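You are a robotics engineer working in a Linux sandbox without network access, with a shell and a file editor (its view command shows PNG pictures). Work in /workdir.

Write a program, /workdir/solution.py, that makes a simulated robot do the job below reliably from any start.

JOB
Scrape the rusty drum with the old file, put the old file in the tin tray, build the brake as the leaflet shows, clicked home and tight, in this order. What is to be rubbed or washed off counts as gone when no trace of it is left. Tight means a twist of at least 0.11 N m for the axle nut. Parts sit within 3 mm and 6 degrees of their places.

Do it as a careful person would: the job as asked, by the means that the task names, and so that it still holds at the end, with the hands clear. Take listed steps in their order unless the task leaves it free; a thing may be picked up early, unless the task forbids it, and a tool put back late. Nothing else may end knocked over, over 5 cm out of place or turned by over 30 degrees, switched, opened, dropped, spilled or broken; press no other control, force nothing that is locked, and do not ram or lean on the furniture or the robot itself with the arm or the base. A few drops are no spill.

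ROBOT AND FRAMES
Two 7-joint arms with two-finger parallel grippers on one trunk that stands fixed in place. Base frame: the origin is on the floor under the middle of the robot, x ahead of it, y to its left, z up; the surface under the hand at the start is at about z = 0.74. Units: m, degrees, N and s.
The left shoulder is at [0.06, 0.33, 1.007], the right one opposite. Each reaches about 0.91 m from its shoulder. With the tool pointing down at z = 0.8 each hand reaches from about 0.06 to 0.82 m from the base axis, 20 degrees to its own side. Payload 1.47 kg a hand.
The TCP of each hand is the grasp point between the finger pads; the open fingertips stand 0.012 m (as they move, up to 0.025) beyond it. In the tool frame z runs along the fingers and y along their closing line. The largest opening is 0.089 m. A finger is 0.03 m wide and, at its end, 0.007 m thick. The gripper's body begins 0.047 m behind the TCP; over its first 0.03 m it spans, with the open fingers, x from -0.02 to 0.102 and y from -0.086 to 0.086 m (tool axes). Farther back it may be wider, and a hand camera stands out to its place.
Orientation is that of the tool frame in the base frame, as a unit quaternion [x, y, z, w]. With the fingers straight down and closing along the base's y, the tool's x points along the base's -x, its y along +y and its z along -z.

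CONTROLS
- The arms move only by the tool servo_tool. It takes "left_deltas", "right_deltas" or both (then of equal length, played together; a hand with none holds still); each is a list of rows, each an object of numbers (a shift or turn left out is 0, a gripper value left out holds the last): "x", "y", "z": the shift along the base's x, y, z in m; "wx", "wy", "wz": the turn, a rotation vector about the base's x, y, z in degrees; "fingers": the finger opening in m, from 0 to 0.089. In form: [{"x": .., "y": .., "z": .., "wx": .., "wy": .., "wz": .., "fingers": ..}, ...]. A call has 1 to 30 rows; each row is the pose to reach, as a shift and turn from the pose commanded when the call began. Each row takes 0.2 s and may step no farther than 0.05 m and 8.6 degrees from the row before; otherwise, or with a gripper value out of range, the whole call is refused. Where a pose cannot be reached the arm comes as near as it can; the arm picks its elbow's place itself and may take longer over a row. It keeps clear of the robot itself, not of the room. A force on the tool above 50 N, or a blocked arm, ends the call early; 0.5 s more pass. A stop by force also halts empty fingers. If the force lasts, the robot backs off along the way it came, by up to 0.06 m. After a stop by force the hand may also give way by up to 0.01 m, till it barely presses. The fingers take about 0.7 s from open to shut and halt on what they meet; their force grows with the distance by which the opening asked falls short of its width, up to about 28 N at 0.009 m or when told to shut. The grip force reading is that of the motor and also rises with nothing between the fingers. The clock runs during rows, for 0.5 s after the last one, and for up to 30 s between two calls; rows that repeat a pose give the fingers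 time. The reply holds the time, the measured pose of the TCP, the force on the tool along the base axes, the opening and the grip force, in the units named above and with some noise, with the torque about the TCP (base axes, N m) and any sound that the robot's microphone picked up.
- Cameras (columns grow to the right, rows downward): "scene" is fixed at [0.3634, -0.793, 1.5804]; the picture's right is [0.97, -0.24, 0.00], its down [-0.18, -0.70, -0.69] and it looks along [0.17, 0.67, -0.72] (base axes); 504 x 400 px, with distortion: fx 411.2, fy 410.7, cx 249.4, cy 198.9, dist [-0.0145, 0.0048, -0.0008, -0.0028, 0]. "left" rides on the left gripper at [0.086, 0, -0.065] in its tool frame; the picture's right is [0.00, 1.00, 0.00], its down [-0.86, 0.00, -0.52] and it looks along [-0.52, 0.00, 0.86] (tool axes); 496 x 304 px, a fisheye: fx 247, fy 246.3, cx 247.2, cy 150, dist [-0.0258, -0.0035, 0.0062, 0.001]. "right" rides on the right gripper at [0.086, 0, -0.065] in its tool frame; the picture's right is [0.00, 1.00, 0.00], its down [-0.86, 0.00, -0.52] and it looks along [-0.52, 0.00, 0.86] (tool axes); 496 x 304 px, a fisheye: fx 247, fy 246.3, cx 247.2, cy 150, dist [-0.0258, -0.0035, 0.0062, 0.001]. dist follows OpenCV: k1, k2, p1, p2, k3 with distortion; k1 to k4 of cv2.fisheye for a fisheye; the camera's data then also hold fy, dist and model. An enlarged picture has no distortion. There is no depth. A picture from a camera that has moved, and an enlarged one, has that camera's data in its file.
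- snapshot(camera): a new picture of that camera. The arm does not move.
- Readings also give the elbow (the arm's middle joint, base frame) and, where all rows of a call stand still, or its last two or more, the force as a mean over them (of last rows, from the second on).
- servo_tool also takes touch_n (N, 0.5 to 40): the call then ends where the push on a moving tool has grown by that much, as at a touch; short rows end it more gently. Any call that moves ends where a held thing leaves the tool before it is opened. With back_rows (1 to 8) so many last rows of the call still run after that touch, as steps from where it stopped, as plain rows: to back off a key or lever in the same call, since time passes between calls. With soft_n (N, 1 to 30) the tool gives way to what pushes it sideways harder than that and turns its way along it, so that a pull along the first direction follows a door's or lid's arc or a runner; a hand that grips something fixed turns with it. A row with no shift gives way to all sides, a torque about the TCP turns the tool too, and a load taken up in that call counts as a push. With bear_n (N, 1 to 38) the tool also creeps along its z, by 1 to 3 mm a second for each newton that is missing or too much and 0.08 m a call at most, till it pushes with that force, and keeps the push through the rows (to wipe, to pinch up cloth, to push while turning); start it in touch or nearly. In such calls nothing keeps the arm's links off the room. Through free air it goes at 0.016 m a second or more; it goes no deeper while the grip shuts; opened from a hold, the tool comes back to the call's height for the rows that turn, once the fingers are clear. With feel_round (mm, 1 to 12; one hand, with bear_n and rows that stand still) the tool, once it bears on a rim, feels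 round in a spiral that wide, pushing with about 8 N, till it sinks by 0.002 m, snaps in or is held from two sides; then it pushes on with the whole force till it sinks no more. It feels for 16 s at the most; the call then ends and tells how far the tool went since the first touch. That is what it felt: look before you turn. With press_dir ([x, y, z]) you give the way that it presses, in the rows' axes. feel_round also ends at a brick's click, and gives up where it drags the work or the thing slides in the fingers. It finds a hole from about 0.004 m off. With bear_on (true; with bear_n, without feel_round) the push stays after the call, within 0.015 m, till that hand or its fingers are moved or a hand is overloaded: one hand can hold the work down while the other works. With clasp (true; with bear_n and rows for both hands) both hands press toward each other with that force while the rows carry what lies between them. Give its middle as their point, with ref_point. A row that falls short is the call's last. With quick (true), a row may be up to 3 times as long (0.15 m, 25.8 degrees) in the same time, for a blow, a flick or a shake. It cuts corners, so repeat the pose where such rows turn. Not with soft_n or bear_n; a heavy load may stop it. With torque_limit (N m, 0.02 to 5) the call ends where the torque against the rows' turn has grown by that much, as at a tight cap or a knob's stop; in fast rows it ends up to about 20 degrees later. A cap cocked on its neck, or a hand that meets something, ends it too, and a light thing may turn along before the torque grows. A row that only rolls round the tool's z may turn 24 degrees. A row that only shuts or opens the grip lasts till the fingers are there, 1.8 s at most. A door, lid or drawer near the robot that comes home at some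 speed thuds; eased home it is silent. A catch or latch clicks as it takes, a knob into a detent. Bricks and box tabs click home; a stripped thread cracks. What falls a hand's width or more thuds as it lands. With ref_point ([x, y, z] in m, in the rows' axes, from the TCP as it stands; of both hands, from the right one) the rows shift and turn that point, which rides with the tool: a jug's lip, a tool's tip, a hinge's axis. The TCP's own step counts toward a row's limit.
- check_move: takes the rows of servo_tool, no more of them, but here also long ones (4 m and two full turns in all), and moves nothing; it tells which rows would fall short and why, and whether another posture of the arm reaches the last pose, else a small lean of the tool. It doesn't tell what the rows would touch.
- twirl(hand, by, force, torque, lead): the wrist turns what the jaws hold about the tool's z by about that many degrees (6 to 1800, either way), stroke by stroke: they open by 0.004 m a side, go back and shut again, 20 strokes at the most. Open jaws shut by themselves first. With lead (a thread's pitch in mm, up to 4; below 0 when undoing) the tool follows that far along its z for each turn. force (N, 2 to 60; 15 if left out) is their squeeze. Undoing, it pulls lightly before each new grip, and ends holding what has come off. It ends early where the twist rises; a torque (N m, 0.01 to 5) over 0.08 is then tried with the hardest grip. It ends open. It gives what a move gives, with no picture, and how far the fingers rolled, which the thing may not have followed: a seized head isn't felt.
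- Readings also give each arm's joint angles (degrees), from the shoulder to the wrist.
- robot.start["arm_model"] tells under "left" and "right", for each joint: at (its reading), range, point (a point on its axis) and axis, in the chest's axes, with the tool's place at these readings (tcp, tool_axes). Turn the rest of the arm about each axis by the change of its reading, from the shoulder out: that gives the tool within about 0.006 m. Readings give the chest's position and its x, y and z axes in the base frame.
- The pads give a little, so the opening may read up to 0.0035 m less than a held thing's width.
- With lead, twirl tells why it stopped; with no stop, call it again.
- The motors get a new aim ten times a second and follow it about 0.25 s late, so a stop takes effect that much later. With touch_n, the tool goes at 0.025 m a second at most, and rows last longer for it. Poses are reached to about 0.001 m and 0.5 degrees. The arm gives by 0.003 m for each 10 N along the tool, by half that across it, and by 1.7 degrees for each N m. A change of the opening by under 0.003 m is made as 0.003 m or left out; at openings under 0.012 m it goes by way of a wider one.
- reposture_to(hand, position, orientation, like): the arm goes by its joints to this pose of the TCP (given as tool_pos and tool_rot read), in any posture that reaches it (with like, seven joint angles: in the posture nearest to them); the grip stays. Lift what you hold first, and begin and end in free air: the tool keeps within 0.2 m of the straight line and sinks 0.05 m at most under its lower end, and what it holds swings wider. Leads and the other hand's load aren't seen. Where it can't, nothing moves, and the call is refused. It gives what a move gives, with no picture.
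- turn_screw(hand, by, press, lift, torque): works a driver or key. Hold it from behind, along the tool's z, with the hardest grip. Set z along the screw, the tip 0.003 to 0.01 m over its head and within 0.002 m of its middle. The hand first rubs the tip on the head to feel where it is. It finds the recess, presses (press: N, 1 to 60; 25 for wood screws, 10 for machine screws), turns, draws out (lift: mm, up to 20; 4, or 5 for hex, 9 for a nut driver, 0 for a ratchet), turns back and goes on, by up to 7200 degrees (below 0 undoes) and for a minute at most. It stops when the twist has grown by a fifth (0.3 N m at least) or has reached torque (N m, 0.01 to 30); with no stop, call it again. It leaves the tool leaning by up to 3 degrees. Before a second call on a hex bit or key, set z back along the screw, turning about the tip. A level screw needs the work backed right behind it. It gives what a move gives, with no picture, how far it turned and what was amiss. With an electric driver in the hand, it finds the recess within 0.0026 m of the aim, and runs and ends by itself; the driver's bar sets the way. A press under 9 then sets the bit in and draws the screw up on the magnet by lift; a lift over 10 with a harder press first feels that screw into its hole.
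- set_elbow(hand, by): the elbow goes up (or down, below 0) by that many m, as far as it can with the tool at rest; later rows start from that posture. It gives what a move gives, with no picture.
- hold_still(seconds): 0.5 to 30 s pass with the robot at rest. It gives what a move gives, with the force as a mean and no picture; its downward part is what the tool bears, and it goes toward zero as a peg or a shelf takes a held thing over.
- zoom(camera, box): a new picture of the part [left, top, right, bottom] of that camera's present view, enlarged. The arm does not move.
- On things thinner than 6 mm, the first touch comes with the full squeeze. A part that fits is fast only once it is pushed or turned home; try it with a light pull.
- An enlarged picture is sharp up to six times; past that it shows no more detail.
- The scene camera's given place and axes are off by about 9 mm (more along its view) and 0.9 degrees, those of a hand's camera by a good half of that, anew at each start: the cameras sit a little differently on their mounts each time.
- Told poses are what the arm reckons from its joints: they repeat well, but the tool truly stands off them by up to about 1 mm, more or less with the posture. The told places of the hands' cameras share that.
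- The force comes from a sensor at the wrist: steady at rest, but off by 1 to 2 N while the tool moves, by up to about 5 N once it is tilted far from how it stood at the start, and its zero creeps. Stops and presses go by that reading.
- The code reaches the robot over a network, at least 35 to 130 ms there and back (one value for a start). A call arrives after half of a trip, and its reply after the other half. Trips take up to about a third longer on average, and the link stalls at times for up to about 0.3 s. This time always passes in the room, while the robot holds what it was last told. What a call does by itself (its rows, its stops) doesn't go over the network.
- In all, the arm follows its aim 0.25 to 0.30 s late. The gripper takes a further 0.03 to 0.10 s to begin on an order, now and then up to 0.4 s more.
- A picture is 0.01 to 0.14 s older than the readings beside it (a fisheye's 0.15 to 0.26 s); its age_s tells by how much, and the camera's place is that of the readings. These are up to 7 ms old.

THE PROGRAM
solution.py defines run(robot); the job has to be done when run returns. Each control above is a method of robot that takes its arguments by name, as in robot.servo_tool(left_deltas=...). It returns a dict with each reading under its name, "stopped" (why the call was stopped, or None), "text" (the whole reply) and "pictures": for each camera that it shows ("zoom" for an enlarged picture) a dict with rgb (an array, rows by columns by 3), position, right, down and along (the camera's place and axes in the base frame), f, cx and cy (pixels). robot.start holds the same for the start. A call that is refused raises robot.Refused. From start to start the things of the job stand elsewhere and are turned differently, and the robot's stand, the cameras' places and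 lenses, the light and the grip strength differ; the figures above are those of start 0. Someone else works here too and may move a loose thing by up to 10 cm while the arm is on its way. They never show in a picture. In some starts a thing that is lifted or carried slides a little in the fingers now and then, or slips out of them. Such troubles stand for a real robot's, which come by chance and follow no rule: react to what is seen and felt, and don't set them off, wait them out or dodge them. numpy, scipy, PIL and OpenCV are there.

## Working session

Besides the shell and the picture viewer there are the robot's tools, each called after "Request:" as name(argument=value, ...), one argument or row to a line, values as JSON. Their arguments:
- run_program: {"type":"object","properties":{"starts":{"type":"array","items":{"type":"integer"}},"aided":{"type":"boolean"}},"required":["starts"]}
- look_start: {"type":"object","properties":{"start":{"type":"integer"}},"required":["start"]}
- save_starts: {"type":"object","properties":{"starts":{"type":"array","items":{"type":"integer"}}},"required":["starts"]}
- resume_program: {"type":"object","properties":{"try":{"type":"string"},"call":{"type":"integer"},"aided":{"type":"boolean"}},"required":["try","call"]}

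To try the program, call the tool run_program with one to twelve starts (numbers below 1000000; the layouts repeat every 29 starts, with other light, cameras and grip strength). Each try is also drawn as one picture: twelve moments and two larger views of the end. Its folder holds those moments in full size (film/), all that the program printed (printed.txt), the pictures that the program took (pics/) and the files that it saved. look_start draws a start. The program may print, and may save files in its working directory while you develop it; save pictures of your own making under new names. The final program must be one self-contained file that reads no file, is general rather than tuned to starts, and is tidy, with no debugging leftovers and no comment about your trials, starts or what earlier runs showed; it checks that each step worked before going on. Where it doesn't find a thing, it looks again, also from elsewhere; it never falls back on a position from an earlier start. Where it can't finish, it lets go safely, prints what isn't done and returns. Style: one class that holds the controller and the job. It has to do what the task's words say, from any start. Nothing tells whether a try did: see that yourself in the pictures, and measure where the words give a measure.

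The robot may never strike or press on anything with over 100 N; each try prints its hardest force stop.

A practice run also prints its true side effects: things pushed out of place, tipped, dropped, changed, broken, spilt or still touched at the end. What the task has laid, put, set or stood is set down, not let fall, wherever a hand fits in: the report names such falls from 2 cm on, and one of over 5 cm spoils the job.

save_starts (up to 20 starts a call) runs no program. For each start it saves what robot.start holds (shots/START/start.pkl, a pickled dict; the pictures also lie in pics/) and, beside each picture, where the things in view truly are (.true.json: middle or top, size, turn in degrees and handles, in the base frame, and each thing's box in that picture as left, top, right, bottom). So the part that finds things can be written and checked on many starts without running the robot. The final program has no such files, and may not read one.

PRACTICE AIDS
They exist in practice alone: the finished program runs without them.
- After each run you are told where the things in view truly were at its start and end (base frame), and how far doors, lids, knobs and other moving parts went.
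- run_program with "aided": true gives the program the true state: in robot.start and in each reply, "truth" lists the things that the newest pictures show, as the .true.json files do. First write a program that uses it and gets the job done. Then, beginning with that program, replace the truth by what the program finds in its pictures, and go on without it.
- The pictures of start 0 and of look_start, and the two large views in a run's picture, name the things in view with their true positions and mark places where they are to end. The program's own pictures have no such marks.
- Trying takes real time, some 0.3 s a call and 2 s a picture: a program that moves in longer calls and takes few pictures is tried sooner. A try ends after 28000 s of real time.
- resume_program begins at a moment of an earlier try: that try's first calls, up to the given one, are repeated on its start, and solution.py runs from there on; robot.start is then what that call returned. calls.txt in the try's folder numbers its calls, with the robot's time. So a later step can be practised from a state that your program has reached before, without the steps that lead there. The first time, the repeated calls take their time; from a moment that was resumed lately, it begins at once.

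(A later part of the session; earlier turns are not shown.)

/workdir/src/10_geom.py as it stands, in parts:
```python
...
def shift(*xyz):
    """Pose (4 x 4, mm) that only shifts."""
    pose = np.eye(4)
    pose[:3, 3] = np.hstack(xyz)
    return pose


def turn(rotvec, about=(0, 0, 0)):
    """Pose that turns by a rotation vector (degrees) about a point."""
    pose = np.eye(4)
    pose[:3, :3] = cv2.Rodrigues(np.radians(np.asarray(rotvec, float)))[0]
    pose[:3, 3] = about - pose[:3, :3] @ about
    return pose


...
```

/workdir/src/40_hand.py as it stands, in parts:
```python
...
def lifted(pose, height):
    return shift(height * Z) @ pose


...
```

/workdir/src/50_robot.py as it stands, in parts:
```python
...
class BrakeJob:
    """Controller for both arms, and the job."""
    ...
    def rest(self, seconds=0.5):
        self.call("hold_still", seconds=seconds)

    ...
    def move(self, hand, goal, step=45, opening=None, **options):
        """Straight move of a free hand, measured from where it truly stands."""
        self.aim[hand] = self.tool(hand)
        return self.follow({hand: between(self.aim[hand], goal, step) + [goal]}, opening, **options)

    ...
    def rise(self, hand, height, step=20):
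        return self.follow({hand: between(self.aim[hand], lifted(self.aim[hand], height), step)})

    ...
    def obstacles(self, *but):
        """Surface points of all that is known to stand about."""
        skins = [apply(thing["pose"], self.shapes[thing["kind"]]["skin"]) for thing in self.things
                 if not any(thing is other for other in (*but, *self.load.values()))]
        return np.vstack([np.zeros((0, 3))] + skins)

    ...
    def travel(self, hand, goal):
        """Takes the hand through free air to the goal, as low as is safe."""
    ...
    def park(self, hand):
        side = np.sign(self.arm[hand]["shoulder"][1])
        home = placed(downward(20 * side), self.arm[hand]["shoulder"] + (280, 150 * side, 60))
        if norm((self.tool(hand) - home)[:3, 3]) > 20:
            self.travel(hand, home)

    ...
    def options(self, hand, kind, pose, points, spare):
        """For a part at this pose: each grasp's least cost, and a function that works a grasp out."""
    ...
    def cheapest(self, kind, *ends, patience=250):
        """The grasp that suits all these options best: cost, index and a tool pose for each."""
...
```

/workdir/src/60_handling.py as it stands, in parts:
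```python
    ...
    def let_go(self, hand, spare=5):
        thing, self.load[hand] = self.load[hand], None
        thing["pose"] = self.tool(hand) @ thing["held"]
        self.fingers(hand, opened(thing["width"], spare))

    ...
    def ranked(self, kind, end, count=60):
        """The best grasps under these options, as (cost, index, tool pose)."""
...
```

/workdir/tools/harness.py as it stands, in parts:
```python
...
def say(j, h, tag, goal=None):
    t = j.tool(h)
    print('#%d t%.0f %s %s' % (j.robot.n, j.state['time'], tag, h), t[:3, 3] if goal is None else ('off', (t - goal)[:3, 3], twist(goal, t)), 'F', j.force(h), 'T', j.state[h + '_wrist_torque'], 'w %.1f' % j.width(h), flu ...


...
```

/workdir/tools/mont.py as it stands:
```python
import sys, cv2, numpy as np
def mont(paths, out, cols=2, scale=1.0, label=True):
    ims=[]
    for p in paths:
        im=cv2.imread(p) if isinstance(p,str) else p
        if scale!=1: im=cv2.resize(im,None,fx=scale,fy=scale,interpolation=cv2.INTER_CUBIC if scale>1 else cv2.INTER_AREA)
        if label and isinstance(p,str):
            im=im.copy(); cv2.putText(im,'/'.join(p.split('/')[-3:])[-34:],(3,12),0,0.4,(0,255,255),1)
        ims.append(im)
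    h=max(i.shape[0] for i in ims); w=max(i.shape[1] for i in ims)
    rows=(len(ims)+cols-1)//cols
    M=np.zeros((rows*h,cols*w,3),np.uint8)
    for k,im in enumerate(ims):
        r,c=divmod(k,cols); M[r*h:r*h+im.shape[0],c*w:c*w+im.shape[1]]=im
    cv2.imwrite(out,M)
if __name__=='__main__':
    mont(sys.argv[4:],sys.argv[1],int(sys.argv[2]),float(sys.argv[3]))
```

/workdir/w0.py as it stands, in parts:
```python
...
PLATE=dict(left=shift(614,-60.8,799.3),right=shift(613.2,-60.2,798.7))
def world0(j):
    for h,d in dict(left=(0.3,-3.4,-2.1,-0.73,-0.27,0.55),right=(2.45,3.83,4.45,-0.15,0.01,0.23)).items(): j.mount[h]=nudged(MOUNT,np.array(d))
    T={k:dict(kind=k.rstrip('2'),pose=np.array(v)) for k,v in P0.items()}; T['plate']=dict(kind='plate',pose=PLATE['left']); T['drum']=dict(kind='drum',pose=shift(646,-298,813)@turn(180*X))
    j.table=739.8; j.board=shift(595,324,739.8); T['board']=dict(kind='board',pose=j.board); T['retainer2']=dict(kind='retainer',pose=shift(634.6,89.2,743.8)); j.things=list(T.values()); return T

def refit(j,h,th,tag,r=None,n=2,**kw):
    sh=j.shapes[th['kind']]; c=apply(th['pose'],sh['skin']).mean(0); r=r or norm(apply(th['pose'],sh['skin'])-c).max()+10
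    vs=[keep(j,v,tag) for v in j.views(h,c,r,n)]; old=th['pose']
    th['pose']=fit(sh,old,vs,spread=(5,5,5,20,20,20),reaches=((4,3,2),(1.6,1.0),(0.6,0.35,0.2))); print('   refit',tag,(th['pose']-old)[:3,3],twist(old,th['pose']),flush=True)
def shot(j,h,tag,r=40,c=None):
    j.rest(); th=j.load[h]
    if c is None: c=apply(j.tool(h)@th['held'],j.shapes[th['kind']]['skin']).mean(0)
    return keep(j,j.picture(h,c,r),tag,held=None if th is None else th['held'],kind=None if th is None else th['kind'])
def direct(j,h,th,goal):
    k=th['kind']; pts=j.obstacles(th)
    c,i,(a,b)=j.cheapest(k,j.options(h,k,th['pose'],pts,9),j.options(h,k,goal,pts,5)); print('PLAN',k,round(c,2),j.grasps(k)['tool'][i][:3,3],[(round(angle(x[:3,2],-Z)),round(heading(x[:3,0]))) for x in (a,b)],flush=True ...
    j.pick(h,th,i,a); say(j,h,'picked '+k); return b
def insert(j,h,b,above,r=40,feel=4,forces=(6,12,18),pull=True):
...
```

```bash
cd /workdir && cat src/50_robot.py src/60_handling.py
```

```text
class Trouble(Exception):
    """A step did not work."""


class BrakeJob:
    """Controller for both arms, and the job."""

    def __init__(self, robot):
        self.robot, self.state = robot, robot.start
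        chest = frame(self.state["chest axes"][2], self.state["chest axes"][0],
                      1000 * np.array(self.state["chest position"]))
        self.arm = {hand: make_arm(robot.start["arm_model"][hand], chest) for hand in ("left", "right")}
        self.lens = {hand: robot.start["pictures"][hand] for hand in self.arm}
        self.mount = dict.fromkeys(self.arm, MOUNT)
        self.aim = {hand: self.tool(hand) for hand in self.arm}
        self.load = dict.fromkeys(self.arm)
        self.shapes = make_shapes()
        self.grasps = cache(lambda kind: make_grasps(kind, self.shapes[kind]))
        self.things = []
        self.table, self.board = 740.0, None
        self.sounds = []

    # ------------------------------------------------------------ readings

    def tool(self, hand):
        pose = shift(1000 * np.array(self.state[hand + "_tool_pos"]))
        pose[:3, :3] = Rotation.from_quat(self.state[hand + "_tool_rot"]).as_matrix()
        return pose

    def width(self, hand):
        return 1000 * self.state[hand + "_grip_width"]

    def force(self, hand):
        return np.array(self.state[hand + "_contact_force"])

    def joints(self, hand):
        return np.array(self.state[hand + "_joint angles"])

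    def call(self, control, **arguments):
        """Runs a control that gives readings; tells why it stopped, if it did."""
        self.state = getattr(self.robot, control)(**arguments)
        return self.state["stopped"]

    def rest(self, seconds=0.5):
        self.call("hold_still", seconds=seconds)

    # ------------------------------------------------------------ moving

    def follow(self, paths, opening=None, **options):
        """Plays a list of poses for each hand in paths, going on from the poses last aimed at."""
        length = max(map(len, paths.values()))
        for first in range(0, length, 30):
            rows = {}
            for hand, path in paths.items():
                aim, rows[hand + "_deltas"] = self.aim[hand], []
                for pose in path[first:first + 30]:
                    row = dict(zip(("x", "y", "z", "wx", "wy", "wz"),
                                   np.r_[(pose - aim)[:3, 3] / 1000, twist(aim, pose)].tolist()))
                    rows[hand + "_deltas"].append(row if opening is None else dict(row, fingers=opening / 1000))
                    self.aim[hand] = pose
            stopped = self.call("servo_tool", **rows, **options)
            if stopped or "bear_n" in options:
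                self.aim.update({hand: self.tool(hand) for hand in paths})
            if stopped:
                return stopped
        return None

    def move(self, hand, goal, step=45, opening=None, **options):
        """Straight move of a free hand, measured from where it truly stands."""
        self.aim[hand] = self.tool(hand)
        return self.follow({hand: between(self.aim[hand], goal, step) + [goal]}, opening, **options)

    def align(self, hand, goal, step=30):
        """Straight move that is repeated till the hand stands exactly."""
        for _ in range(3):
            if self.move(hand, goal, step, **({"touch_n": 12} if step < 10 else {})):
                raise Trouble("the hand met something on its way")
            if norm((self.tool(hand) - goal)[:3, 3]) < 0.3 and norm(twist(self.tool(hand), goal)) < 0.3:
                return

    def rise(self, hand, height, step=20):
        return self.follow({hand: between(self.aim[hand], lifted(self.aim[hand], height), step)})

    def fingers(self, hand, opening):
        return self.follow({hand: [self.aim[hand]]}, opening)

    def press(self, hand, force, seconds=1.2, **options):
        """Pushes straight down with this force."""
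        return self.follow({hand: [self.aim[hand]] * round(seconds / 0.2)}, bear_n=force, press_dir=[0, 0, -1],
                           **options)

    def ground(self, points):
        """Height of the table, or of the parts board, under each point."""
        height = np.full(points.shape[:-1], self.table)
        if self.board is not None:
            height[(np.abs(apply(inv(self.board), points)[..., :2]) < BOARD[:2] / 2).all(-1)] += BOARD[2]
        return height

    def obstacles(self, *but):
        """Surface points of all that is known to stand about."""
        skins = [apply(thing["pose"], self.shapes[thing["kind"]]["skin"]) for thing in self.things
                 if not any(thing is other for other in (*but, *self.load.values()))]
        return np.vstack([np.zeros((0, 3))] + skins)

    def room(self, tool, boxes, points, limit=16, grace=0):
        """Free distance round boxes that ride with the tool."""
        corners = apply(tool, corners_of(boxes))
        points = points[points[:, 2] > corners[:, 2].min() - limit]
        return min((corners[:, 2] - self.ground(corners)).min() + grace,
                   box_distance(boxes, apply(inv(tool), points), limit))

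    def bulk(self, hand):
        """The hand and its load as boxes."""
        boxes, thing = hand_boxes(round(self.width(hand))), self.load[hand]
        if thing is None:
            return boxes
        skin = apply(thing["held"], self.shapes[thing["kind"]]["skin"])
        return np.concatenate([boxes, [[skin.min(0), skin.max(0)]]])

    def raised(self, hand, pose, level):
        """A pose at least this high, near the given one, with its joint angles."""
        inward = unit((self.arm[hand]["shoulder"] - pose[:3, 3]) * [1, 1, 0])
        for pull in (0, 25, 50, 90, -50, -100) if pose[2, 3] < level else (0,):
            above = shift(pull * inward) @ lifted(pose, max(level - pose[2, 3], 0))
            if (joints := posture(self.arm[hand], above, 6)) is not None:
                return above, joints
        return None, None

    def travel(self, hand, goal):
        """Takes the hand through free air to the goal, as low as is safe."""
        arm, start, boxes, points = self.arm[hand], self.tool(hand), self.bulk(hand), self.obstacles()
        clear = min(14, self.room(start, boxes, points) - 0.5, self.room(goal, boxes, points) - 0.5)

        def free(poses):
            return all(self.room(pose, boxes, points) > clear for pose in poses)

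        if norm(twist(start, goal)) < 12 and norm((goal - start)[:3, 3]) < 90 and free(between(start, goal, 8, 3)):
            return self.align(hand, goal, 45)
        for level in self.table + np.array([0, 90, 130, 170, 210, 260, 320]):
            up, begin = (start, self.joints(hand)) if start[2, 3] >= level else self.raised(hand, start, level)
            down, end = self.raised(hand, goal, level)
            if up is None or down is None or not free(between(start, up, 8) + between(down, goal, 8)):
                continue
            steps = np.linspace(begin, end, 3 + int(np.abs(end - begin) @ [4, 4, 2, 3, 2, 2, 1] / 6))
            if not free(forward(arm, joints)[0] for joints in steps[1:-1]):
                continue
            if up is not start and self.move(hand, up):
                raise Trouble("the hand was stopped as it rose")
            try:
                stopped = self.call("reposture_to", hand=hand, position=(down[:3, 3] / 1000).tolist(),
                                    orientation=Rotation.from_matrix(down[:3, :3]).as_quat().tolist(),
                                    like=end.tolist())
            except self.robot.Refused:
                start = self.tool(hand)
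                continue
            self.aim[hand] = self.tool(hand)
            if stopped or (level > goal[2, 3] and self.move(hand, goal)):
                raise Trouble("the hand was stopped on its way")
            return None
        raise Trouble("there is no free way for the " + hand + " hand")

    def park(self, hand):
        side = np.sign(self.arm[hand]["shoulder"][1])
        home = placed(downward(20 * side), self.arm[hand]["shoulder"] + (280, 150 * side, 60))
        if norm((self.tool(hand) - home)[:3, 3]) > 20:
            self.travel(hand, home)

    # ------------------------------------------------------------ looking

    def picture(self, hand, centre, radius):
        """An enlarged view, from where the hand stands, of the ball with this centre and radius."""
        lens, camera = self.lens[hand], self.tool(hand) @ self.mount[hand]
        ray = apply(inv(camera), centre)
        middle = np.radians(angle(ray, Z)) * lens["f"] * unit(ray[:2]) + (lens["cx"], lens["cy"])
        half = np.clip(lens["f"] * np.arcsin(min(radius / norm(ray), 0.9)), 30, 150)
        size = np.array(lens["rgb"].shape[1::-1])
        middle = np.clip(middle, half, size - half)
        shot = self.robot.zoom(camera=hand, box=np.r_[middle - half, middle + half].tolist())["pictures"]["zoom"]
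        return dict(rgb=shot["rgb"], pose=camera, f=shot["f"], c=np.array([shot["cx"], shot["cy"]]))

    def viewpoints(self, hand, centre, distance, count=2):
        """Hand poses from which the camera sees a place from well-separated sides."""
        arm, points, boxes = self.arm[hand], self.obstacles(), self.bulk(hand)
        spot = MOUNT[:3, 3] + distance * unit((-0.3, 0, 0.95))
        outward = heading(centre - arm["shoulder"])
        tools = np.array([placed(downward(outward + yaw, pitch, roll), centre) @ shift(-spot) for yaw, pitch, roll
                          in grid(np.arange(-135, 136, 45), (-12, 2, 17, 32, 47), (-22, 0, 22))])
        eyes = unit(tools[:, :3] @ MOUNT[:, 3] - centre)
        cost = 0.5 * strain(arm, tools) + (angle(eyes, Z) / 40) ** 2
        aside = points[(points[:, 2] > centre[2] + 25) & (norm(points - centre) < distance)] - centre
        chosen, last = [], self.tool(hand)
        while len(chosen) < count:
            order = cost + np.array([norm(twist(last, tool)) for tool in tools]) / 250
            for i in np.argsort(order)[:np.isfinite(order).sum()]:
                blocked = (norm(np.cross(aside, eyes[i])) < 14).any()
                if not blocked and self.room(tools[i], boxes, points) > 15 and posture(arm, tools[i]) is not None:
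                    break
                cost[i] = np.inf
            else:
                break
            chosen.append(last := tools[i])
            cost += (np.maximum(48 - angle(eyes, eyes[i]), 0) / 14) ** 2
        return chosen

    def views(self, hand, centre, radius, count=2):
        found = []
        for tool in self.viewpoints(hand, centre, max(165, 2.3 * radius), count):
            self.travel(hand, tool)
            self.rest()
            found.append(self.picture(hand, centre, radius))
        return found

    # ------------------------------------------------------------ choosing grasps

    def options(self, hand, kind, pose, points, spare):
        """For a part at this pose: each grasp's least cost, and a function that works a grasp out."""
        arm, grasps = self.arm[hand], self.grasps(kind)
        tools = (pose @ SPINS[kind])[None] @ grasps["tool"][:, None]
        points = points[norm(points - pose[:3, 3]) < 330]
        tips = np.array([[(x, y * (opened(w, spare) / 2 + 7), fingertip(w), 1) for x in (-15, 15) for y in (-1, 1)]
                         for w in grasps["width"]])
        tips = np.einsum("gsij,gkj->gski", tools[:, :, :3], tips)
        fair = ((tips[..., 2] - self.ground(tips)).min(-1) > 1) & (angle(tools[..., :3, 2], -Z) < 66)
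        costs = np.where(fair, strain(arm, tools), np.inf)

        @cache
        def work_out(index):
            best, width = (np.inf, None), grasps["width"][index]
            for spin in np.argsort(costs[index]):
                tool, cost = tools[index, spin], costs[index, spin]
                if cost >= best[0]:
                    break
                boxes = hand_boxes(opened(width, spare))
                room = self.room(tool, boxes, points, 4, 3)
                cost += 0.12 * max(4 - room, 0) ** 2
                if room > 0.8 and cost < best[0] and np.isfinite(strain(arm, lifted(tool, 25))) \
                        and all(self.room(lifted(tool, h), boxes, points, 1) > 0.8 for h in (0, 8, 20, 40)) \
                        and posture(arm, tool) is not None:
                    best = cost, tool
            return best

        return costs.min(1), work_out

    def cheapest(self, kind, *ends, patience=250):
        """The grasp that suits all these options best: cost, index and a tool pose for each."""
        own = self.grasps(kind)["cost"]
        least, best = own + sum(bound for bound, _ in ends), (np.inf, None, None)
        for index in np.argsort(least)[:patience]:
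            if least[index] >= best[0] - 0.05:
                break
            cost, tools = own[index], []
            for _, work_out in ends:
                if cost < best[0]:
                    more, tool = work_out(index)
                    cost, tools = cost + more, tools + [tool]
            if cost < best[0]:
                best = cost, index, tools
        return best

    # ------------------------------------------------------------ handling parts

    def span(self, thing, pose=None):
        """Lowest and highest level of a thing."""
        heights = apply(thing["pose"] if pose is None else pose, self.shapes[thing["kind"]]["skin"])[:, 2]
        return heights.min(), heights.max()

    def holds(self, hand):
        thing = self.load[hand]
        return thing is not None and abs(self.width(hand) - thing["width"] + 0.5) < 3

    def close_on(self, hand, thing, index, tool):
        """Shuts the fingers on a thing that was planned to be taken with this grasp and tool pose."""
        grasps = self.grasps(thing["kind"])
        self.fingers(hand, 0)
        off = apply(inv(self.tool(hand)), tool[:3, 3]) * [1, 0, 1]
        thing.update(held=shift(off) @ inv(grasps["tool"][index]), width=grasps["width"][index], grasp=index)
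        self.load[hand] = thing

    def let_go(self, hand, spare=5):
        thing, self.load[hand] = self.load[hand], None
        thing["pose"] = self.tool(hand) @ thing["held"]
        self.fingers(hand, opened(thing["width"], spare))

    def pick(self, hand, thing, index, tool):
        width = self.grasps(thing["kind"])["width"][index]
        height = max(20, self.span(thing)[1] + 10 - apply(tool, corners_of(hand_boxes(width)[:1]))[:, 2].min())
        self.fingers(hand, opened(width))
        self.travel(hand, lifted(tool, height))
        self.align(hand, lifted(tool, height))
        self.move(hand, tool, touch_n=4)
        self.close_on(hand, thing, index, tool)
        self.rise(hand, 30)

    def meeting(self, tools):
        """Where in the air a part is best passed between hands that hold it with these grasps."""
        left, right = tools["left"][:3, 2], tools["right"][:3, 2]
        across = unit(right - left) if norm(right - left) > 0.1 else tools["left"][:3, 0]
        own = inv(frame(across, left + right + 0.01 * tools["left"][:3, 0]))
        poses = np.array([shift(x, y, self.table + 250) @ turn(yaw * Z) @ turn(tilt * Y) @ frame(Y, -Z) @ own
                          for x, y, yaw, tilt in grid((420, 500), (-60, 0, 60), (-40, -20, 0, 20, 40),
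                                                      np.arange(-180, 180, 20))])
        cost = sum(strain(self.arm[hand], poses @ tool) for hand, tool in tools.items())
        for i in np.argsort(cost)[:12]:
            if np.isfinite(cost[i]) and all(posture(self.arm[hand], drawn_back(poses[i] @ tool, back)) is not None
                                            for hand, tool in tools.items() for back in (0, 60)):
                return cost[i], poses[i]
        return np.inf, None

    def ranked(self, kind, end, count=60):
        """The best grasps under these options, as (cost, index, tool pose)."""
        own, (bound, work_out), found = self.grasps(kind)["cost"], end, []
        for index in np.argsort(own + bound)[:min(6 * count, np.isfinite(bound).sum())]:
            cost, tool = work_out(index)
            if tool is not None:
                found.append((cost + own[index], index, tool))
        return sorted(found, key=lambda option: option[0])[:count]

    def passing(self, kind, giver, gives, takes):
        """The cheapest pair of ranked grasps that lets the giver pass a part to the other hand."""
        grasps, best = self.grasps(kind), (np.inf, None, None, None)
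        for give, take in sorted(((g, t) for g in gives for t in takes), key=lambda p: p[0][0] + p[1][0]):
            cost = give[0] + take[0]
            if cost + 2.5 > best[0]:
                break
            a, b = grasps["tool"][give[1]], grasps["tool"][take[1]]
            wide_a, wide_b = opened(grasps["width"][give[1]]), opened(grasps["width"][take[1]])
            if all(hands_apart(drawn_back(a, out_a), wide_a, drawn_back(b, out_b), wide_b) > 4
                   for out_a, out_b in ((0, 0), (0, 20), (20, 0), (0, 50), (50, 0))):
                more, pose = self.meeting({giver: a, OTHER[giver]: b})
                if cost + more < best[0]:
                    best = cost + more, give, take, pose
        return best

    def hand_over(self, giver, index, pose):
        """Passes the giver's load, held at this pose, to the other hand, which takes it with this grasp."""
        taker, thing = OTHER[giver], self.load[giver]
        grasps = self.grasps(thing["kind"])
        tool = pose @ grasps["tool"][index]
        self.travel(giver, pose @ inv(thing["held"]))
        self.align(giver, pose @ inv(thing["held"]))
        self.fingers(taker, opened(grasps["width"][index]))
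        self.travel(taker, drawn_back(tool, 130))
        self.align(taker, drawn_back(tool, 30))
        self.move(taker, tool, touch_n=3)
        self.load[giver], width = None, thing["width"]
        self.close_on(taker, thing, index, tool)
        self.fingers(giver, opened(width))
        self.follow({giver: between(self.aim[giver], drawn_back(self.aim[giver], 110), 20)})
        self.park(giver)
```

```bash
cd /workdir && cat tools/build.sh tools/harness.py tools/sim.py tools/dev.py w0.py e10.py
```

```text
#!/bin/bash
# build.sh [dev script]: concatenates src into solution.py (with the dev harness if a script is given)
cd /workdir
if [ -n "$1" ]; then cat src/[0-8]*.py tools/harness.py $1 > solution.py; else cat src/[0-9]*.py > solution.py; fi
python3 -m py_compile solution.py && wc -l solution.py


# ================= DEV HARNESS (not part of the final program) =================
import pickle, traceback, time
np.set_printoptions(precision=1, suppress=True, linewidth=190)
ARM0 = {'left': {'at': [86.88, -32.02, -47.3, 107.95, -23.08, 94.51, -137.68], 'range': [[-175.0, 175.0], [-116.0, 118.0], [-175.0, 175.0], [-3.0, 181.0], [-175.0, 175.0], [-95.0, 178.0], [-175.0, 175.0]], 'point': [[0.06, 0.33, 0.0], [0.06, 0.33, 0.0], [0.0516, 0.4851, 0.2484], [0.0917, 0.4571, 0.2673], [0.3602, 0.2534, 0.3661], [0.3602, 0.2534, 0.3661], [0.4166, 0.2022, 0.2692]], 'axis': [[0.0, 0.0, -1.0], [0.9985, 0.0543, 0.0], [0.0288, -0.5294, -0.8479], [0.6432, 0.6591, -0.3897], [-0.7368, 0.6713, -0.0808], [0.6734, 0.7392, 0.0011], [-0.0024, 0.0007, 1.0]], 'tcp': [0.417, 0.2021, 0.1194], 'tool_axes': [[-1.0, 0.0003, -0.0024], [0.0003, 1.0, -0.0007], [0.0024, -0.0007, -1.0]]}, 'right': {'at': [56.77, -24.31, -19.02, 109.67, -7.73, 93.42, -141.1], 'range': [[-175.0, 175.0], [-116.0, 118.0],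 [-175.0, 175.0], [-3.0, 181.0], [-175.0, 175.0], [-95.0, 178.0], [-175.0, 175.0]], 'point': [[0.06, -0.33, 0.0], [0.06, -0.33, 0.0], [-0.0061, -0.4309, 0.267], [0.033, -0.4024, 0.2874], [0.3021, -0.1989, 0.3846], [0.3021, -0.1989, 0.3846], [0.3613, -0.1512, 0.2876]], 'axis': [[0.0, 0.0, 1.0], [-0.8364, 0.548, 0.0], [-0.2257, -0.3444, 0.9113], [-0.6281, 0.7665, 0.1342], [0.7772, 0.6264, 0.0598], [-0.6275, 0.7786, -0.0001], [0.0001, 0.0, -1.0]], 'tcp': [0.3614, -0.1512, 0.1378], 'tool_axes': [[-1.0, 0.0005, -0.0001], [0.0005, 1.0, 0.0], [0.0001, 0.0, -1.0]]}}
LOG = []


class Proxy:
    def __init__(s, robot):
        s.r = robot; s.Refused = robot.Refused; s.start = dict(robot.start); s.n = 0; s.truth = robot.start.get('truth')
        s.start.setdefault('arm_model', ARM0)
        if 'left' not in s.start.get('pictures', {}):
            lens = dict(f=247.0, fy=246.3, cx=247.2, cy=150.0, rgb=np.zeros((304, 496, 3), np.uint8), dist=[-0.0258, -0.0035, 0.0062, 0.001], model='fisheye')
            s.start['pictures'] = dict(left=lens, right=lens)
        if 'left_tool_pos' not in s.start:
            s.start.update({k: v for k, v in robot.hold_still(seconds=0.5).items() if k != 'pictures'})

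    def __getattr__(s, name):
        def call(**kw):
            s.n += 1
            try: r = getattr(s.r, name)(**kw)
            except s.Refused as e:
                print('   #%d REFUSED %s: %s' % (s.n, name, e), flush=True); raise
            s.truth = r.get('truth') or s.truth
            if name not in ('zoom', 'snapshot'):
                t = [l[:170] for l in r['text'].split('\n') if l and not l.startswith(('left_', 'right_', 'chest', 'time', 'left joints', 'right joints', 'truth'))]
                t = [l for l in t if 'changed by as much as was asked' not in l and 'mean' not in l[:40]]
                if t: print('   #%d t%.0f %s:' % (s.n, r.get('time', 0), name), ' | '.join(t), flush=True)
            return r
        return call


def keep(j, view, tag, **more):
    LOG.append(dict(view={k: view[k] for k in ('rgb', 'pose', 'f', 'c')}, tag=tag, n=j.robot.n, tools={h: j.tool(h) for h in j.arm}, widths={h: j.width(h) for h in j.arm}, **more)); return view


def say(j, h, tag, goal=None):
    t = j.tool(h)
    print('#%d t%.0f %s %s' % (j.robot.n, j.state['time'], tag, h), t[:3, 3] if goal is None else ('off', (t - goal)[:3, 3], twist(goal, t)), 'F', j.force(h), 'T', j.state[h + '_wrist_torque'], 'w %.1f' % j.width(h), flush=True)


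def run(robot):
    j = BrakeJob(Proxy(robot))
    try: main(j)
    except Exception: traceback.print_exc()
    finally: pickle.dump(dict(log=LOG, things=[{k: v for k, v in t.items()} for t in j.things], mount=j.mount), open('log.pkl', 'wb'))

"kinematic stand-in for the robot: catches coding and planning errors before a real try"
import sys, pickle, numpy as np
from scipy.spatial.transform import Rotation
g={'__name__':'sol'}; exec(compile(open('/workdir/solution.py').read(),'/workdir/solution.py','exec'),g); globals().update({k:v for k,v in g.items() if not k.startswith('__')})
class Sim:
    class Refused(Exception): pass
    def __init__(s,n):
        s.start=pickle.load(open(f'/workdir/shots/{n}/start.pkl','rb')); s.st={k:v for k,v in s.start.items() if k not in('pictures','arm_model')}; s.st['text']=''
        s.arm={h:make_arm(s.start['arm_model'][h],shift(0,0,1007)) for h in('left','right')}
    def get(s,h):
        T=shift(1000*np.array(s.st[h+'_tool_pos'])); T[:3,:3]=Rotation.from_quat(s.st[h+'_tool_rot']).as_matrix(); return T
    def put(s,h,T):
        s.st[h+'_tool_pos']=(T[:3,3]/1000).tolist(); s.st[h+'_tool_rot']=Rotation.from_matrix(T[:3,:3]).as_quat().tolist(); q=posture(s.arm[h],T,0)
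        if q is None: print('SIM: unreachable',h,T[:3,3])
        else: s.st[h+'_joint angles']=q.tolist()
    def servo_tool(s,**kw):
        for h in s.arm:
            rows=kw.get(h+'_deltas')
            if rows:
                assert len(rows)<=30; T=s.get(h); last=T
                for r in rows:
                    N=placed(turn([r.get(k,0) for k in('wx','wy','wz')])@T,T[:3,3]+1000*np.array([r.get(k,0) for k in 'xyz']))
                    assert norm((N-last)[:3,3])<50 and norm(twist(last,N))<8.6,'row too long'; last=N
                    if 'fingers' in r: s.st[h+'_grip_width']=r['fingers']
                s.put(h,last); s.st['time']+=0.2*len(rows)+0.5
        return dict(s.st)
    def reposture_to(s,hand,position,orientation,like):
        T=shift(1000*np.array(position)); T[:3,:3]=Rotation.from_quat(orientation).as_matrix(); s.put(hand,T); s.st['time']+=3; return dict(s.st)
    def hold_still(s,seconds): s.st['time']+=seconds; return dict(s.st)
    def twirl(s,**kw): return dict(s.st)
    def check_move(s,**kw): return dict(s.st)
    def zoom(s,camera,box): return dict(pictures=dict(zoom=dict(rgb=np.zeros((496,496,3),np.uint8),f=800,cx=248,cy=248)))
import os; os.chdir('/tmp'); run(Sim(int(sys.argv[1]) if len(sys.argv)>1 else 0))
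import sys, glob, pickle, time, json
import numpy as np, cv2
from scipy.spatial.transform import Rotation
np.set_printoptions(precision=2,suppress=True,linewidth=170)
exec(compile(''.join(open(f).read() for f in sorted(glob.glob('/workdir/src/[0-8]*.py'))),'SRC','exec'))
sys.path.insert(0,'/workdir/tools')
from mont import mont
import geo
def asview(p):
    T=np.eye(4); T[:3,:3]=geo.axes(p); T[:3,3]=np.array(p['position'])*1e3
    return dict(rgb=p['rgb'],pose=T,f=p['f'],c=np.array([p['cx'],p['cy']]))
def overlay(view,items,scale=1.5,gamma=0.75):
    a=cv2.resize(np.ascontiguousarray(view['rgb'][...,::-1]),None,fx=scale,fy=scale,interpolation=cv2.INTER_CUBIC); a=(255*(a/255.)**gamma).astype(np.uint8)
    for k,(shape,pose) in enumerate(items):
        e=showing(shape,pose,view)
        for u,v in (project(view,apply(pose,e[:,:3]))+0.5)*scale-0.5:
            cv2.circle(a,(int(u*16),int(v*16)),18,[(0,255,0),(255,0,255),(255,255,0)][k%3],-1,cv2.LINE_AA,4)
    return a
P0={'shoe': [[-0.01439, -0.9999, 0.0, 520.67234], [0.9999, -0.01439, 0.0, 63.22829], [0.0, 0.0, 1.0, 739.72868], [0.0, 0.0, 0.0, 1.0]], 'cylinder': [[0.03228, 0.25978, -0.96513, 381.82762], [-0.00615, 0.96566, 0.25972, 226.20356], [0.99946, -0.00245, 0.03277, 750.03164], [0.0, 0.0, 0.0, 1.0]], 'coil': [[1.0, 0.0, 0.0, 382.9], [0.0, 1.0, 0.0, 384.8], [0.0, 0.0, 1.0, 746.8], [0.0, 0.0, 0.0, 1.0]], 'spring': [[-0.00949, 0.99907, 0.04204, 625.58516], [-0.06859, -0.04259, 0.99674, 375.79636], [0.9976, 0.00658, 0.06893, 757.33516], [0.0, 0.0, 0.0, 1.0]], 'spring2': [[0.83218, 0.55413, 0.02016, 607.60276], [0.55446, -0.83118, -0.04135, 474.3464], [-0.00616, 0.04559, -0.99894, 745.07235], [0.0, 0.0, 0.0, 1.0]], 'spacer': [[1.0, 0.0, 0.0, 554.89283], [0.0, 1.0, 0.0, 305.49385], [0.0, 0.0, 1.0, 772.23317], [0.0, 0.0, 0.0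, 1.0]], 'cap': [[0.99469, 0.1025, -0.00956, 541.55972], [-0.10101, 0.95386, -0.28274, 196.99481], [-0.01986, 0.28221, 0.95915, 764.18659], [0.0, 0.0, 0.0, 1.0]], 'bearing': [[1.0, 0.0, 0.0, 719.9], [0.0, 1.0, 0.0, 141.0], [0.0, 0.0, 1.0, 745.8], [0.0, 0.0, 0.0, 1.0]], 'nut': [[0.99692, 0.07838, 0.0, 702.02389], [-0.07838, 0.99692, 0.0, 71.89988], [0.0, 0.0, 1.0, 745.75443], [0.0, 0.0, 0.0, 1.0]], 'shoe2': [[0.98769, 0.15643, 0.0, 807.71408], [-0.15643, 0.98769, 0.0, 420.5732], [0.0, 0.0, 1.0, 739.8], [0.0, 0.0, 0.0, 1.0]], 'bearing2': [[1.0, 0.0, 0.0, 748.9], [0.0, 1.0, 0.0, 273.6], [0.0, 0.0, 1.0, 757.8], [0.0, 0.0, 0.0, 1.0]], 'retainer': [[1.0, 0.0, 0.0, 818.9], [0.0, 1.0, 0.0, 184.6], [0.0, 0.0, 1.0, 743.8], [0.0, 0.0, 0.0, 1.0]]}

PLATE=dict(left=shift(614,-60.8,799.3),right=shift(613.2,-60.2,798.7))
def world0(j):
    for h,d in dict(left=(0.3,-3.4,-2.1,-0.73,-0.27,0.55),right=(2.45,3.83,4.45,-0.15,0.01,0.23)).items(): j.mount[h]=nudged(MOUNT,np.array(d))
    T={k:dict(kind=k.rstrip('2'),pose=np.array(v)) for k,v in P0.items()}; T['plate']=dict(kind='plate',pose=PLATE['left']); T['drum']=dict(kind='drum',pose=shift(646,-298,813)@turn(180*X))
    j.table=739.8; j.board=shift(595,324,739.8); T['board']=dict(kind='board',pose=j.board); T['retainer2']=dict(kind='retainer',pose=shift(634.6,89.2,743.8)); j.things=list(T.values()); return T

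def refit(j,h,th,tag,r=None,n=2,**kw):
    sh=j.shapes[th['kind']]; c=apply(th['pose'],sh['skin']).mean(0); r=r or norm(apply(th['pose'],sh['skin'])-c).max()+10
    vs=[keep(j,v,tag) for v in j.views(h,c,r,n)]; old=th['pose']
    th['pose']=fit(sh,old,vs,spread=(5,5,5,20,20,20),reaches=((4,3,2),(1.6,1.0),(0.6,0.35,0.2))); print('   refit',tag,(th['pose']-old)[:3,3],twist(old,th['pose']),flush=True)
def shot(j,h,tag,r=40,c=None):
    j.rest(); th=j.load[h]
    if c is None: c=apply(j.tool(h)@th['held'],j.shapes[th['kind']]['skin']).mean(0)
    return keep(j,j.picture(h,c,r),tag,held=None if th is None else th['held'],kind=None if th is None else th['kind'])
def direct(j,h,th,goal):
    k=th['kind']; pts=j.obstacles(th)
    c,i,(a,b)=j.cheapest(k,j.options(h,k,th['pose'],pts,9),j.options(h,k,goal,pts,5)); print('PLAN',k,round(c,2),j.grasps(k)['tool'][i][:3,3],[(round(angle(x[:3,2],-Z)),round(heading(x[:3,0]))) for x in (a,b)],flush=True)
    j.pick(h,th,i,a); say(j,h,'picked '+k); return b
def insert(j,h,b,above,r=40,feel=4,forces=(6,12,18),pull=True):
    th=j.load[h]; k=th['kind']; b=b@inv(j.grasps(k)['tool'][th['grasp']])@inv(th['held'])
    j.travel(h,lifted(b,above+12)); j.align(h,lifted(b,above)); shot(j,h,k+' hover',r)
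    j.move(h,lifted(b,-3),touch_n=3); say(j,h,'touch',b)
    if (j.tool(h)-b)[2,3]>3 and feel:
        j.press(h,10,0.4,feel_round=feel); say(j,h,'felt',b)
    for n in forces: j.press(h,n,1.6); say(j,h,'press %g'%n,b)
    if pull:
        j.move(h,lifted(j.tool(h),9),touch_n=7); say(j,h,'pull',b); j.press(h,8,2.4); say(j,h,'back',b)
    j.move(h,lifted(j.tool(h),1.5)); j.let_go(h); th['pose']=b@th['held']; j.rise(h,above+20)
P0={'shoe': [[-0.01439, -0.9999, 0.0, 520.67234], [0.9999, -0.01439, 0.0, 63.22829], [0.0, 0.0, 1.0, 739.72868], [0.0, 0.0, 0.0, 1.0]], 'cylinder': [[0.03228, 0.25978, -0.96513, 381.82762], [-0.00615, 0.96566, 0.25972, 226.20356], [0.99946, -0.00245, 0.03277, 750.03164], [0.0, 0.0, 0.0, 1.0]], 'coil': [[1.0, 0.0, 0.0, 382.9], [0.0, 1.0, 0.0, 384.8], [0.0, 0.0, 1.0, 746.8], [0.0, 0.0, 0.0, 1.0]], 'spring': [[-0.00949, 0.99907, 0.04204, 625.58516], [-0.06859, -0.04259, 0.99674, 375.79636], [0.9976, 0.00658, 0.06893, 757.33516], [0.0, 0.0, 0.0, 1.0]], 'spring2': [[0.83218, 0.55413, 0.02016, 607.60276], [0.55446, -0.83118, -0.04135, 474.3464], [-0.00616, 0.04559, -0.99894, 745.07235], [0.0, 0.0, 0.0, 1.0]], 'spacer': [[1.0, 0.0, 0.0, 554.89283], [0.0, 1.0, 0.0, 305.49385], [0.0, 0.0, 1.0, 772.23317], [0.0, 0.0, 0.0, 1.0]], 'cap': [[0.99469, 0.1025, -0.00956, 541.55972], [-0.10101, 0.95386, -0.28274, 196.99481], [-0.01986, 0.28221, 0.95915, 764.18659], [0.0, 0.0, 0.0, 1.0]], 'bearing': [[1.0, 0.0, 0.0, 719.9], [0.0, 1.0, 0.0, 141.0], [0.0, 0.0, 1.0, 745.8], [0.0, 0.0, 0.0, 1.0]], 'nut': [[0.99692, 0.07838, 0.0, 702.02389], [-0.07838, 0.99692, 0.0, 71.89988], [0.0, 0.0, 1.0, 745.75443], [0.0, 0.0, 0.0, 1.0]], 'shoe2': [[0.98769, 0.15643, 0.0, 807.71408], [-0.15643, 0.98769, 0.0, 420.5732], [0.0, 0.0, 1.0, 739.8], [0.0, 0.0, 0.0, 1.0]], 'bearing2': [[1.0,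 0.0, 0.0, 748.9], [0.0, 1.0, 0.0, 273.6], [0.0, 0.0, 1.0, 757.8], [0.0, 0.0, 0.0, 1.0]], 'retainer': [[1.0, 0.0, 0.0, 818.9], [0.0, 1.0, 0.0, 184.6], [0.0, 0.0, 1.0, 743.8], [0.0, 0.0, 0.0, 1.0]]}

PLATE=dict(left=shift(614,-60.8,799.3),right=shift(613.2,-60.2,798.7))
def world0(j):
    for h,d in dict(left=(0.3,-3.4,-2.1,-0.73,-0.27,0.55),right=(2.45,3.83,4.45,-0.15,0.01,0.23)).items(): j.mount[h]=nudged(MOUNT,np.array(d))
    T={k:dict(kind=k.rstrip('2'),pose=np.array(v)) for k,v in P0.items()}; T['plate']=dict(kind='plate',pose=PLATE['left']); T['drum']=dict(kind='drum',pose=shift(646,-298,813)@turn(180*X))
    j.table=739.8; j.board=shift(595,324,739.8); T['board']=dict(kind='board',pose=j.board); T['retainer2']=dict(kind='retainer',pose=shift(634.6,89.2,743.8)); j.things=list(T.values()); return T

def refit(j,h,th,tag,r=None,n=2,**kw):
    sh=j.shapes[th['kind']]; c=apply(th['pose'],sh['skin']).mean(0); r=r or norm(apply(th['pose'],sh['skin'])-c).max()+10
    vs=[keep(j,v,tag) for v in j.views(h,c,r,n)]; old=th['pose']
    th['pose']=fit(sh,old,vs,spread=(5,5,5,20,20,20),reaches=((4,3,2),(1.6,1.0),(0.6,0.35,0.2))); print('   refit',tag,(th['pose']-old)[:3,3],twist(old,th['pose']),flush=True)
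def shot(j,h,tag,r=40,c=None):
    j.rest(); th=j.load[h]
    if c is None: c=apply(j.tool(h)@th['held'],j.shapes[th['kind']]['skin']).mean(0)
    return keep(j,j.picture(h,c,r),tag,held=None if th is None else th['held'],kind=None if th is None else th['kind'])
def direct(j,h,th,goal):
    k=th['kind']; pts=j.obstacles(th)
    c,i,(a,b)=j.cheapest(k,j.options(h,k,th['pose'],pts,9),j.options(h,k,goal,pts,5)); print('PLAN',k,round(c,2),j.grasps(k)['tool'][i][:3,3],[(round(angle(x[:3,2],-Z)),round(heading(x[:3,0]))) for x in (a,b)],flush=True)
    j.pick(h,th,i,a); say(j,h,'picked '+k); return b
def insert(j,h,b,above,r=40,feel=4,forces=(6,12,18),pull=True):
    th=j.load[h]; k=th['kind']; b=b@inv(j.grasps(k)['tool'][th['grasp']])@inv(th['held'])
    j.travel(h,lifted(b,above+12)); j.align(h,lifted(b,above)); shot(j,h,k+' hover',r)
    j.move(h,lifted(b,-3),touch_n=3); say(j,h,'touch',b)
    if (j.tool(h)-b)[2,3]>3 and feel:
        j.press(h,10,0.4,feel_round=feel); say(j,h,'felt',b)
    for n in forces: j.press(h,n,1.6); say(j,h,'press %g'%n,b)
    if pull:
        j.move(h,lifted(j.tool(h),9),touch_n=7); say(j,h,'pull',b); j.press(h,8,2.4); say(j,h,'back',b)
    j.move(h,lifted(j.tool(h),1.5)); j.let_go(h); th['pose']=b@th['held']; j.rise(h,above+20)
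def main(j):
    T=world0(j); h='left'; P=PLATE[h]; j.park('right')
    th=T['cylinder']; stage=shift(380,260,739.8+18.2)@turn(15*Y)
    for tilt in (15,-15):
        for yaw in (0,90,45,-45):
            s=shift(400,130,739.8+18.2)@turn(yaw*Z)@turn(tilt*Y); s=placed(s,(385,290,758.2)); pts=j.obstacles(th)
            c=j.cheapest('cylinder',j.options(h,'cylinder',th['pose'],pts,9),j.options(h,'cylinder',s,pts,5))[0]; print(tilt,yaw,c)
            if tilt==15 and yaw==0 or c<best: best,stage,by=c,s,yaw
    b=direct(j,h,th,stage); shot(j,h,'cyl held'); j.travel(h,lifted(b,25)); j.move(h,lifted(b,-3),touch_n=2); say(j,h,'down',b); j.let_go(h,9); j.rise(h,40)
    th['pose']=shift(385,290,755.8)@turn(by*Z); refit(j,h,th,'cyl stands'); refit(j,h,th,'cyl stands')
    insert(j,h,direct(j,h,th,P@shift(66,0,16)),12); refit(j,h,th,'cyl in',n=3)
    insert(j,h,direct(j,h,T['shoe'],P@turn(90*Z)),30,90); refit(j,h,T['shoe'],'shoe in',n=3)
    refit(j,h,T['shoe2'],'shoe2')
    insert(j,h,direct(j,h,T['shoe2'],P@turn(-90*Z)),30,90); refit(j,h,T['shoe2'],'shoe2 in',n=3)
    print({k:T[k]['pose'].round(4).tolist() for k in ('cylinder','shoe','shoe2')}); j.rest()
```

```bash
cd /workdir; ls pics view | head -80; ls shots/0 shots/0/pics
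```

```text
pics:

view:
a.png
b.png
c.png
shots/0:
pics
start.pkl

shots/0/pics:
000_left.json
000_left.png
000_left.true.json
000_right.json
000_right.png
000_right.true.json
000_scene.json
000_scene.png
000_scene.true.json
```

View /workdir/start0/pics/000_scene.png

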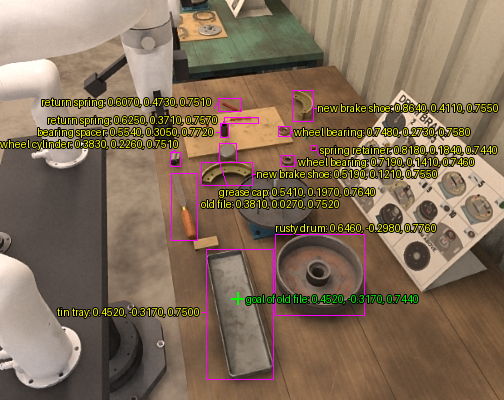

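```bash
cd /workdir && cat > m15.py <<'EOF'
exec(open('tools/dev.py').read()); exec(open('w0.py').read())
class R: start=pickle.load(open('shots/0/start.pkl','rb'))
j=BrakeJob(R); T=world0(j); h='left'; th=T['cylinder']; pts=j.obstacles(th)
g=j.grasps('cylinder'); print(len(g['cost']))
a=j.options(h,'cylinder',th['pose'],pts,9)
def pitch(i): z=g['tool'][i][:3,2]; return round(np.degrees(np.arctan2(z[0],-z[2])))
print('pick',sorted({(pitch(i)) for c,i,t in j.ranked('cylinder',a,300)}))
for xy in ((385,290),(450,130),(430,480)):
  for tilt in (20,-20):
    for yaw in (0,180):
        s=shift(*xy,758.2)@turn(yaw*Z)@turn(tilt*Y)
        b=j.options(h,'cylinder',s,pts,5)
        print(xy,tilt,yaw,sorted({(pitch(i)) for c,i,t in j.ranked('cylinder',b,300)}))
EOF
python3 m15.py
```

```text
1260
pick [-110, -100, -90, -80, -70, 70]
(385, 290) 20 0 [-10, 0, 10, 20, 30]
(385, 290) 20 180 [-50, -40, -30, -20, -10]
(385, 290) -20 0 [-50, -40, -30, -20, -10]
(385, 290) -20 180 [-10, 0, 10, 20, 30]
(450, 130) 20 0 [-60, -50, -40, -30, -20, -10, 10, 20, 30, 40, 50, 60, 70]
(450, 130) 20 180 [-30, -20, -10, 0, 10, 20, 30]
(450, 130) -20 0 [-30, -20, -10, 0, 10, 20, 30]
(450, 130) -20 180 [-60, -50, -40, -30, -20, -10, 10, 20, 30, 40, 50, 60, 70]
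(430, 480) 20 0 [-40, -30, -20, -10, 0, 10, 20, 30, 40, 50]
(430, 480) 20 180 [-60, -50, -40, -30, -20, -10, 0, 10, 20, 30]
(430, 480) -20 0 [-60, -50, -40, -30, -20, -10, 0, 10, 20, 30]
(430, 480) -20 180 [-40, -30, -20, -10, 0, 10, 20, 30, 40, 50]
```

```bash
cd /workdir && cat > e10.py <<'EOF'
def main(j):
    T=world0(j); h='left'; P=PLATE[h]; j.park('right')
    th=T['cylinder']; best=np.inf; pts=j.obstacles(th); a=j.options(h,'cylinder',th['pose'],pts,9)
    for tilt in (15,-15):
        for yaw in (0,180):
            s=shift(660,290,751.8+18.2)@turn(yaw*Z)@turn(tilt*Y)
            c=j.cheapest('cylinder',a,j.options(h,'cylinder',s,pts,5))[0]; print(tilt,yaw,c)
            if c<best: best,stage,by=c,s,yaw
    b=direct(j,h,th,stage); shot(j,h,'cyl held'); j.travel(h,lifted(b,25)); j.move(h,lifted(b,-3),touch_n=2); say(j,h,'down',b); j.let_go(h,9); j.rise(h,40)
    th['pose']=shift(660,290,767.8)@turn(by*Z); refit(j,h,th,'cyl stands'); refit(j,h,th,'cyl stands')
    insert(j,h,direct(j,h,th,P@shift(66,0,16)),12); refit(j,h,th,'cyl in',n=3)
    insert(j,h,direct(j,h,T['shoe'],P@turn(90*Z)),30,90); refit(j,h,T['shoe'],'shoe in',n=3)
    refit(j,h,T['shoe2'],'shoe2')
    insert(j,h,direct(j,h,T['shoe2'],P@turn(-90*Z)),30,90); refit(j,h,T['shoe2'],'shoe2 in',n=3)
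    print({k:T[k]['pose'].round(4).tolist() for k in ('cylinder','shoe','shoe2')}); j.rest()
EOF
cat w0.py e10.py > /tmp/s.py && tools/build.sh /tmp/s.py && time python3 tools/sim.py
```

```text
1009 solution.py
15 0 inf
15 180 inf
-15 0 inf
-15 180 infTraceback (most recent call last):
  File "/workdir/solution.py", line 961, in run
    try: main(j)
         ~~~~^^^
  File "/workdir/solution.py", line 1003, in main
    b=direct(j,h,th,stage); shot(j,h,'cyl held'); j.travel(h,lifted(b,25)); j.move(h,lifted(b,-3),touch_n=2); say(j,h,'down',b); j.let_go(h,9); j.rise(h,40)
                    ^^^^^
UnboundLocalError: cannot access local variable 'stage' where it is not associated with a value

real	0m2.374s
user	0m2.551s
sys	0m0.024s
```

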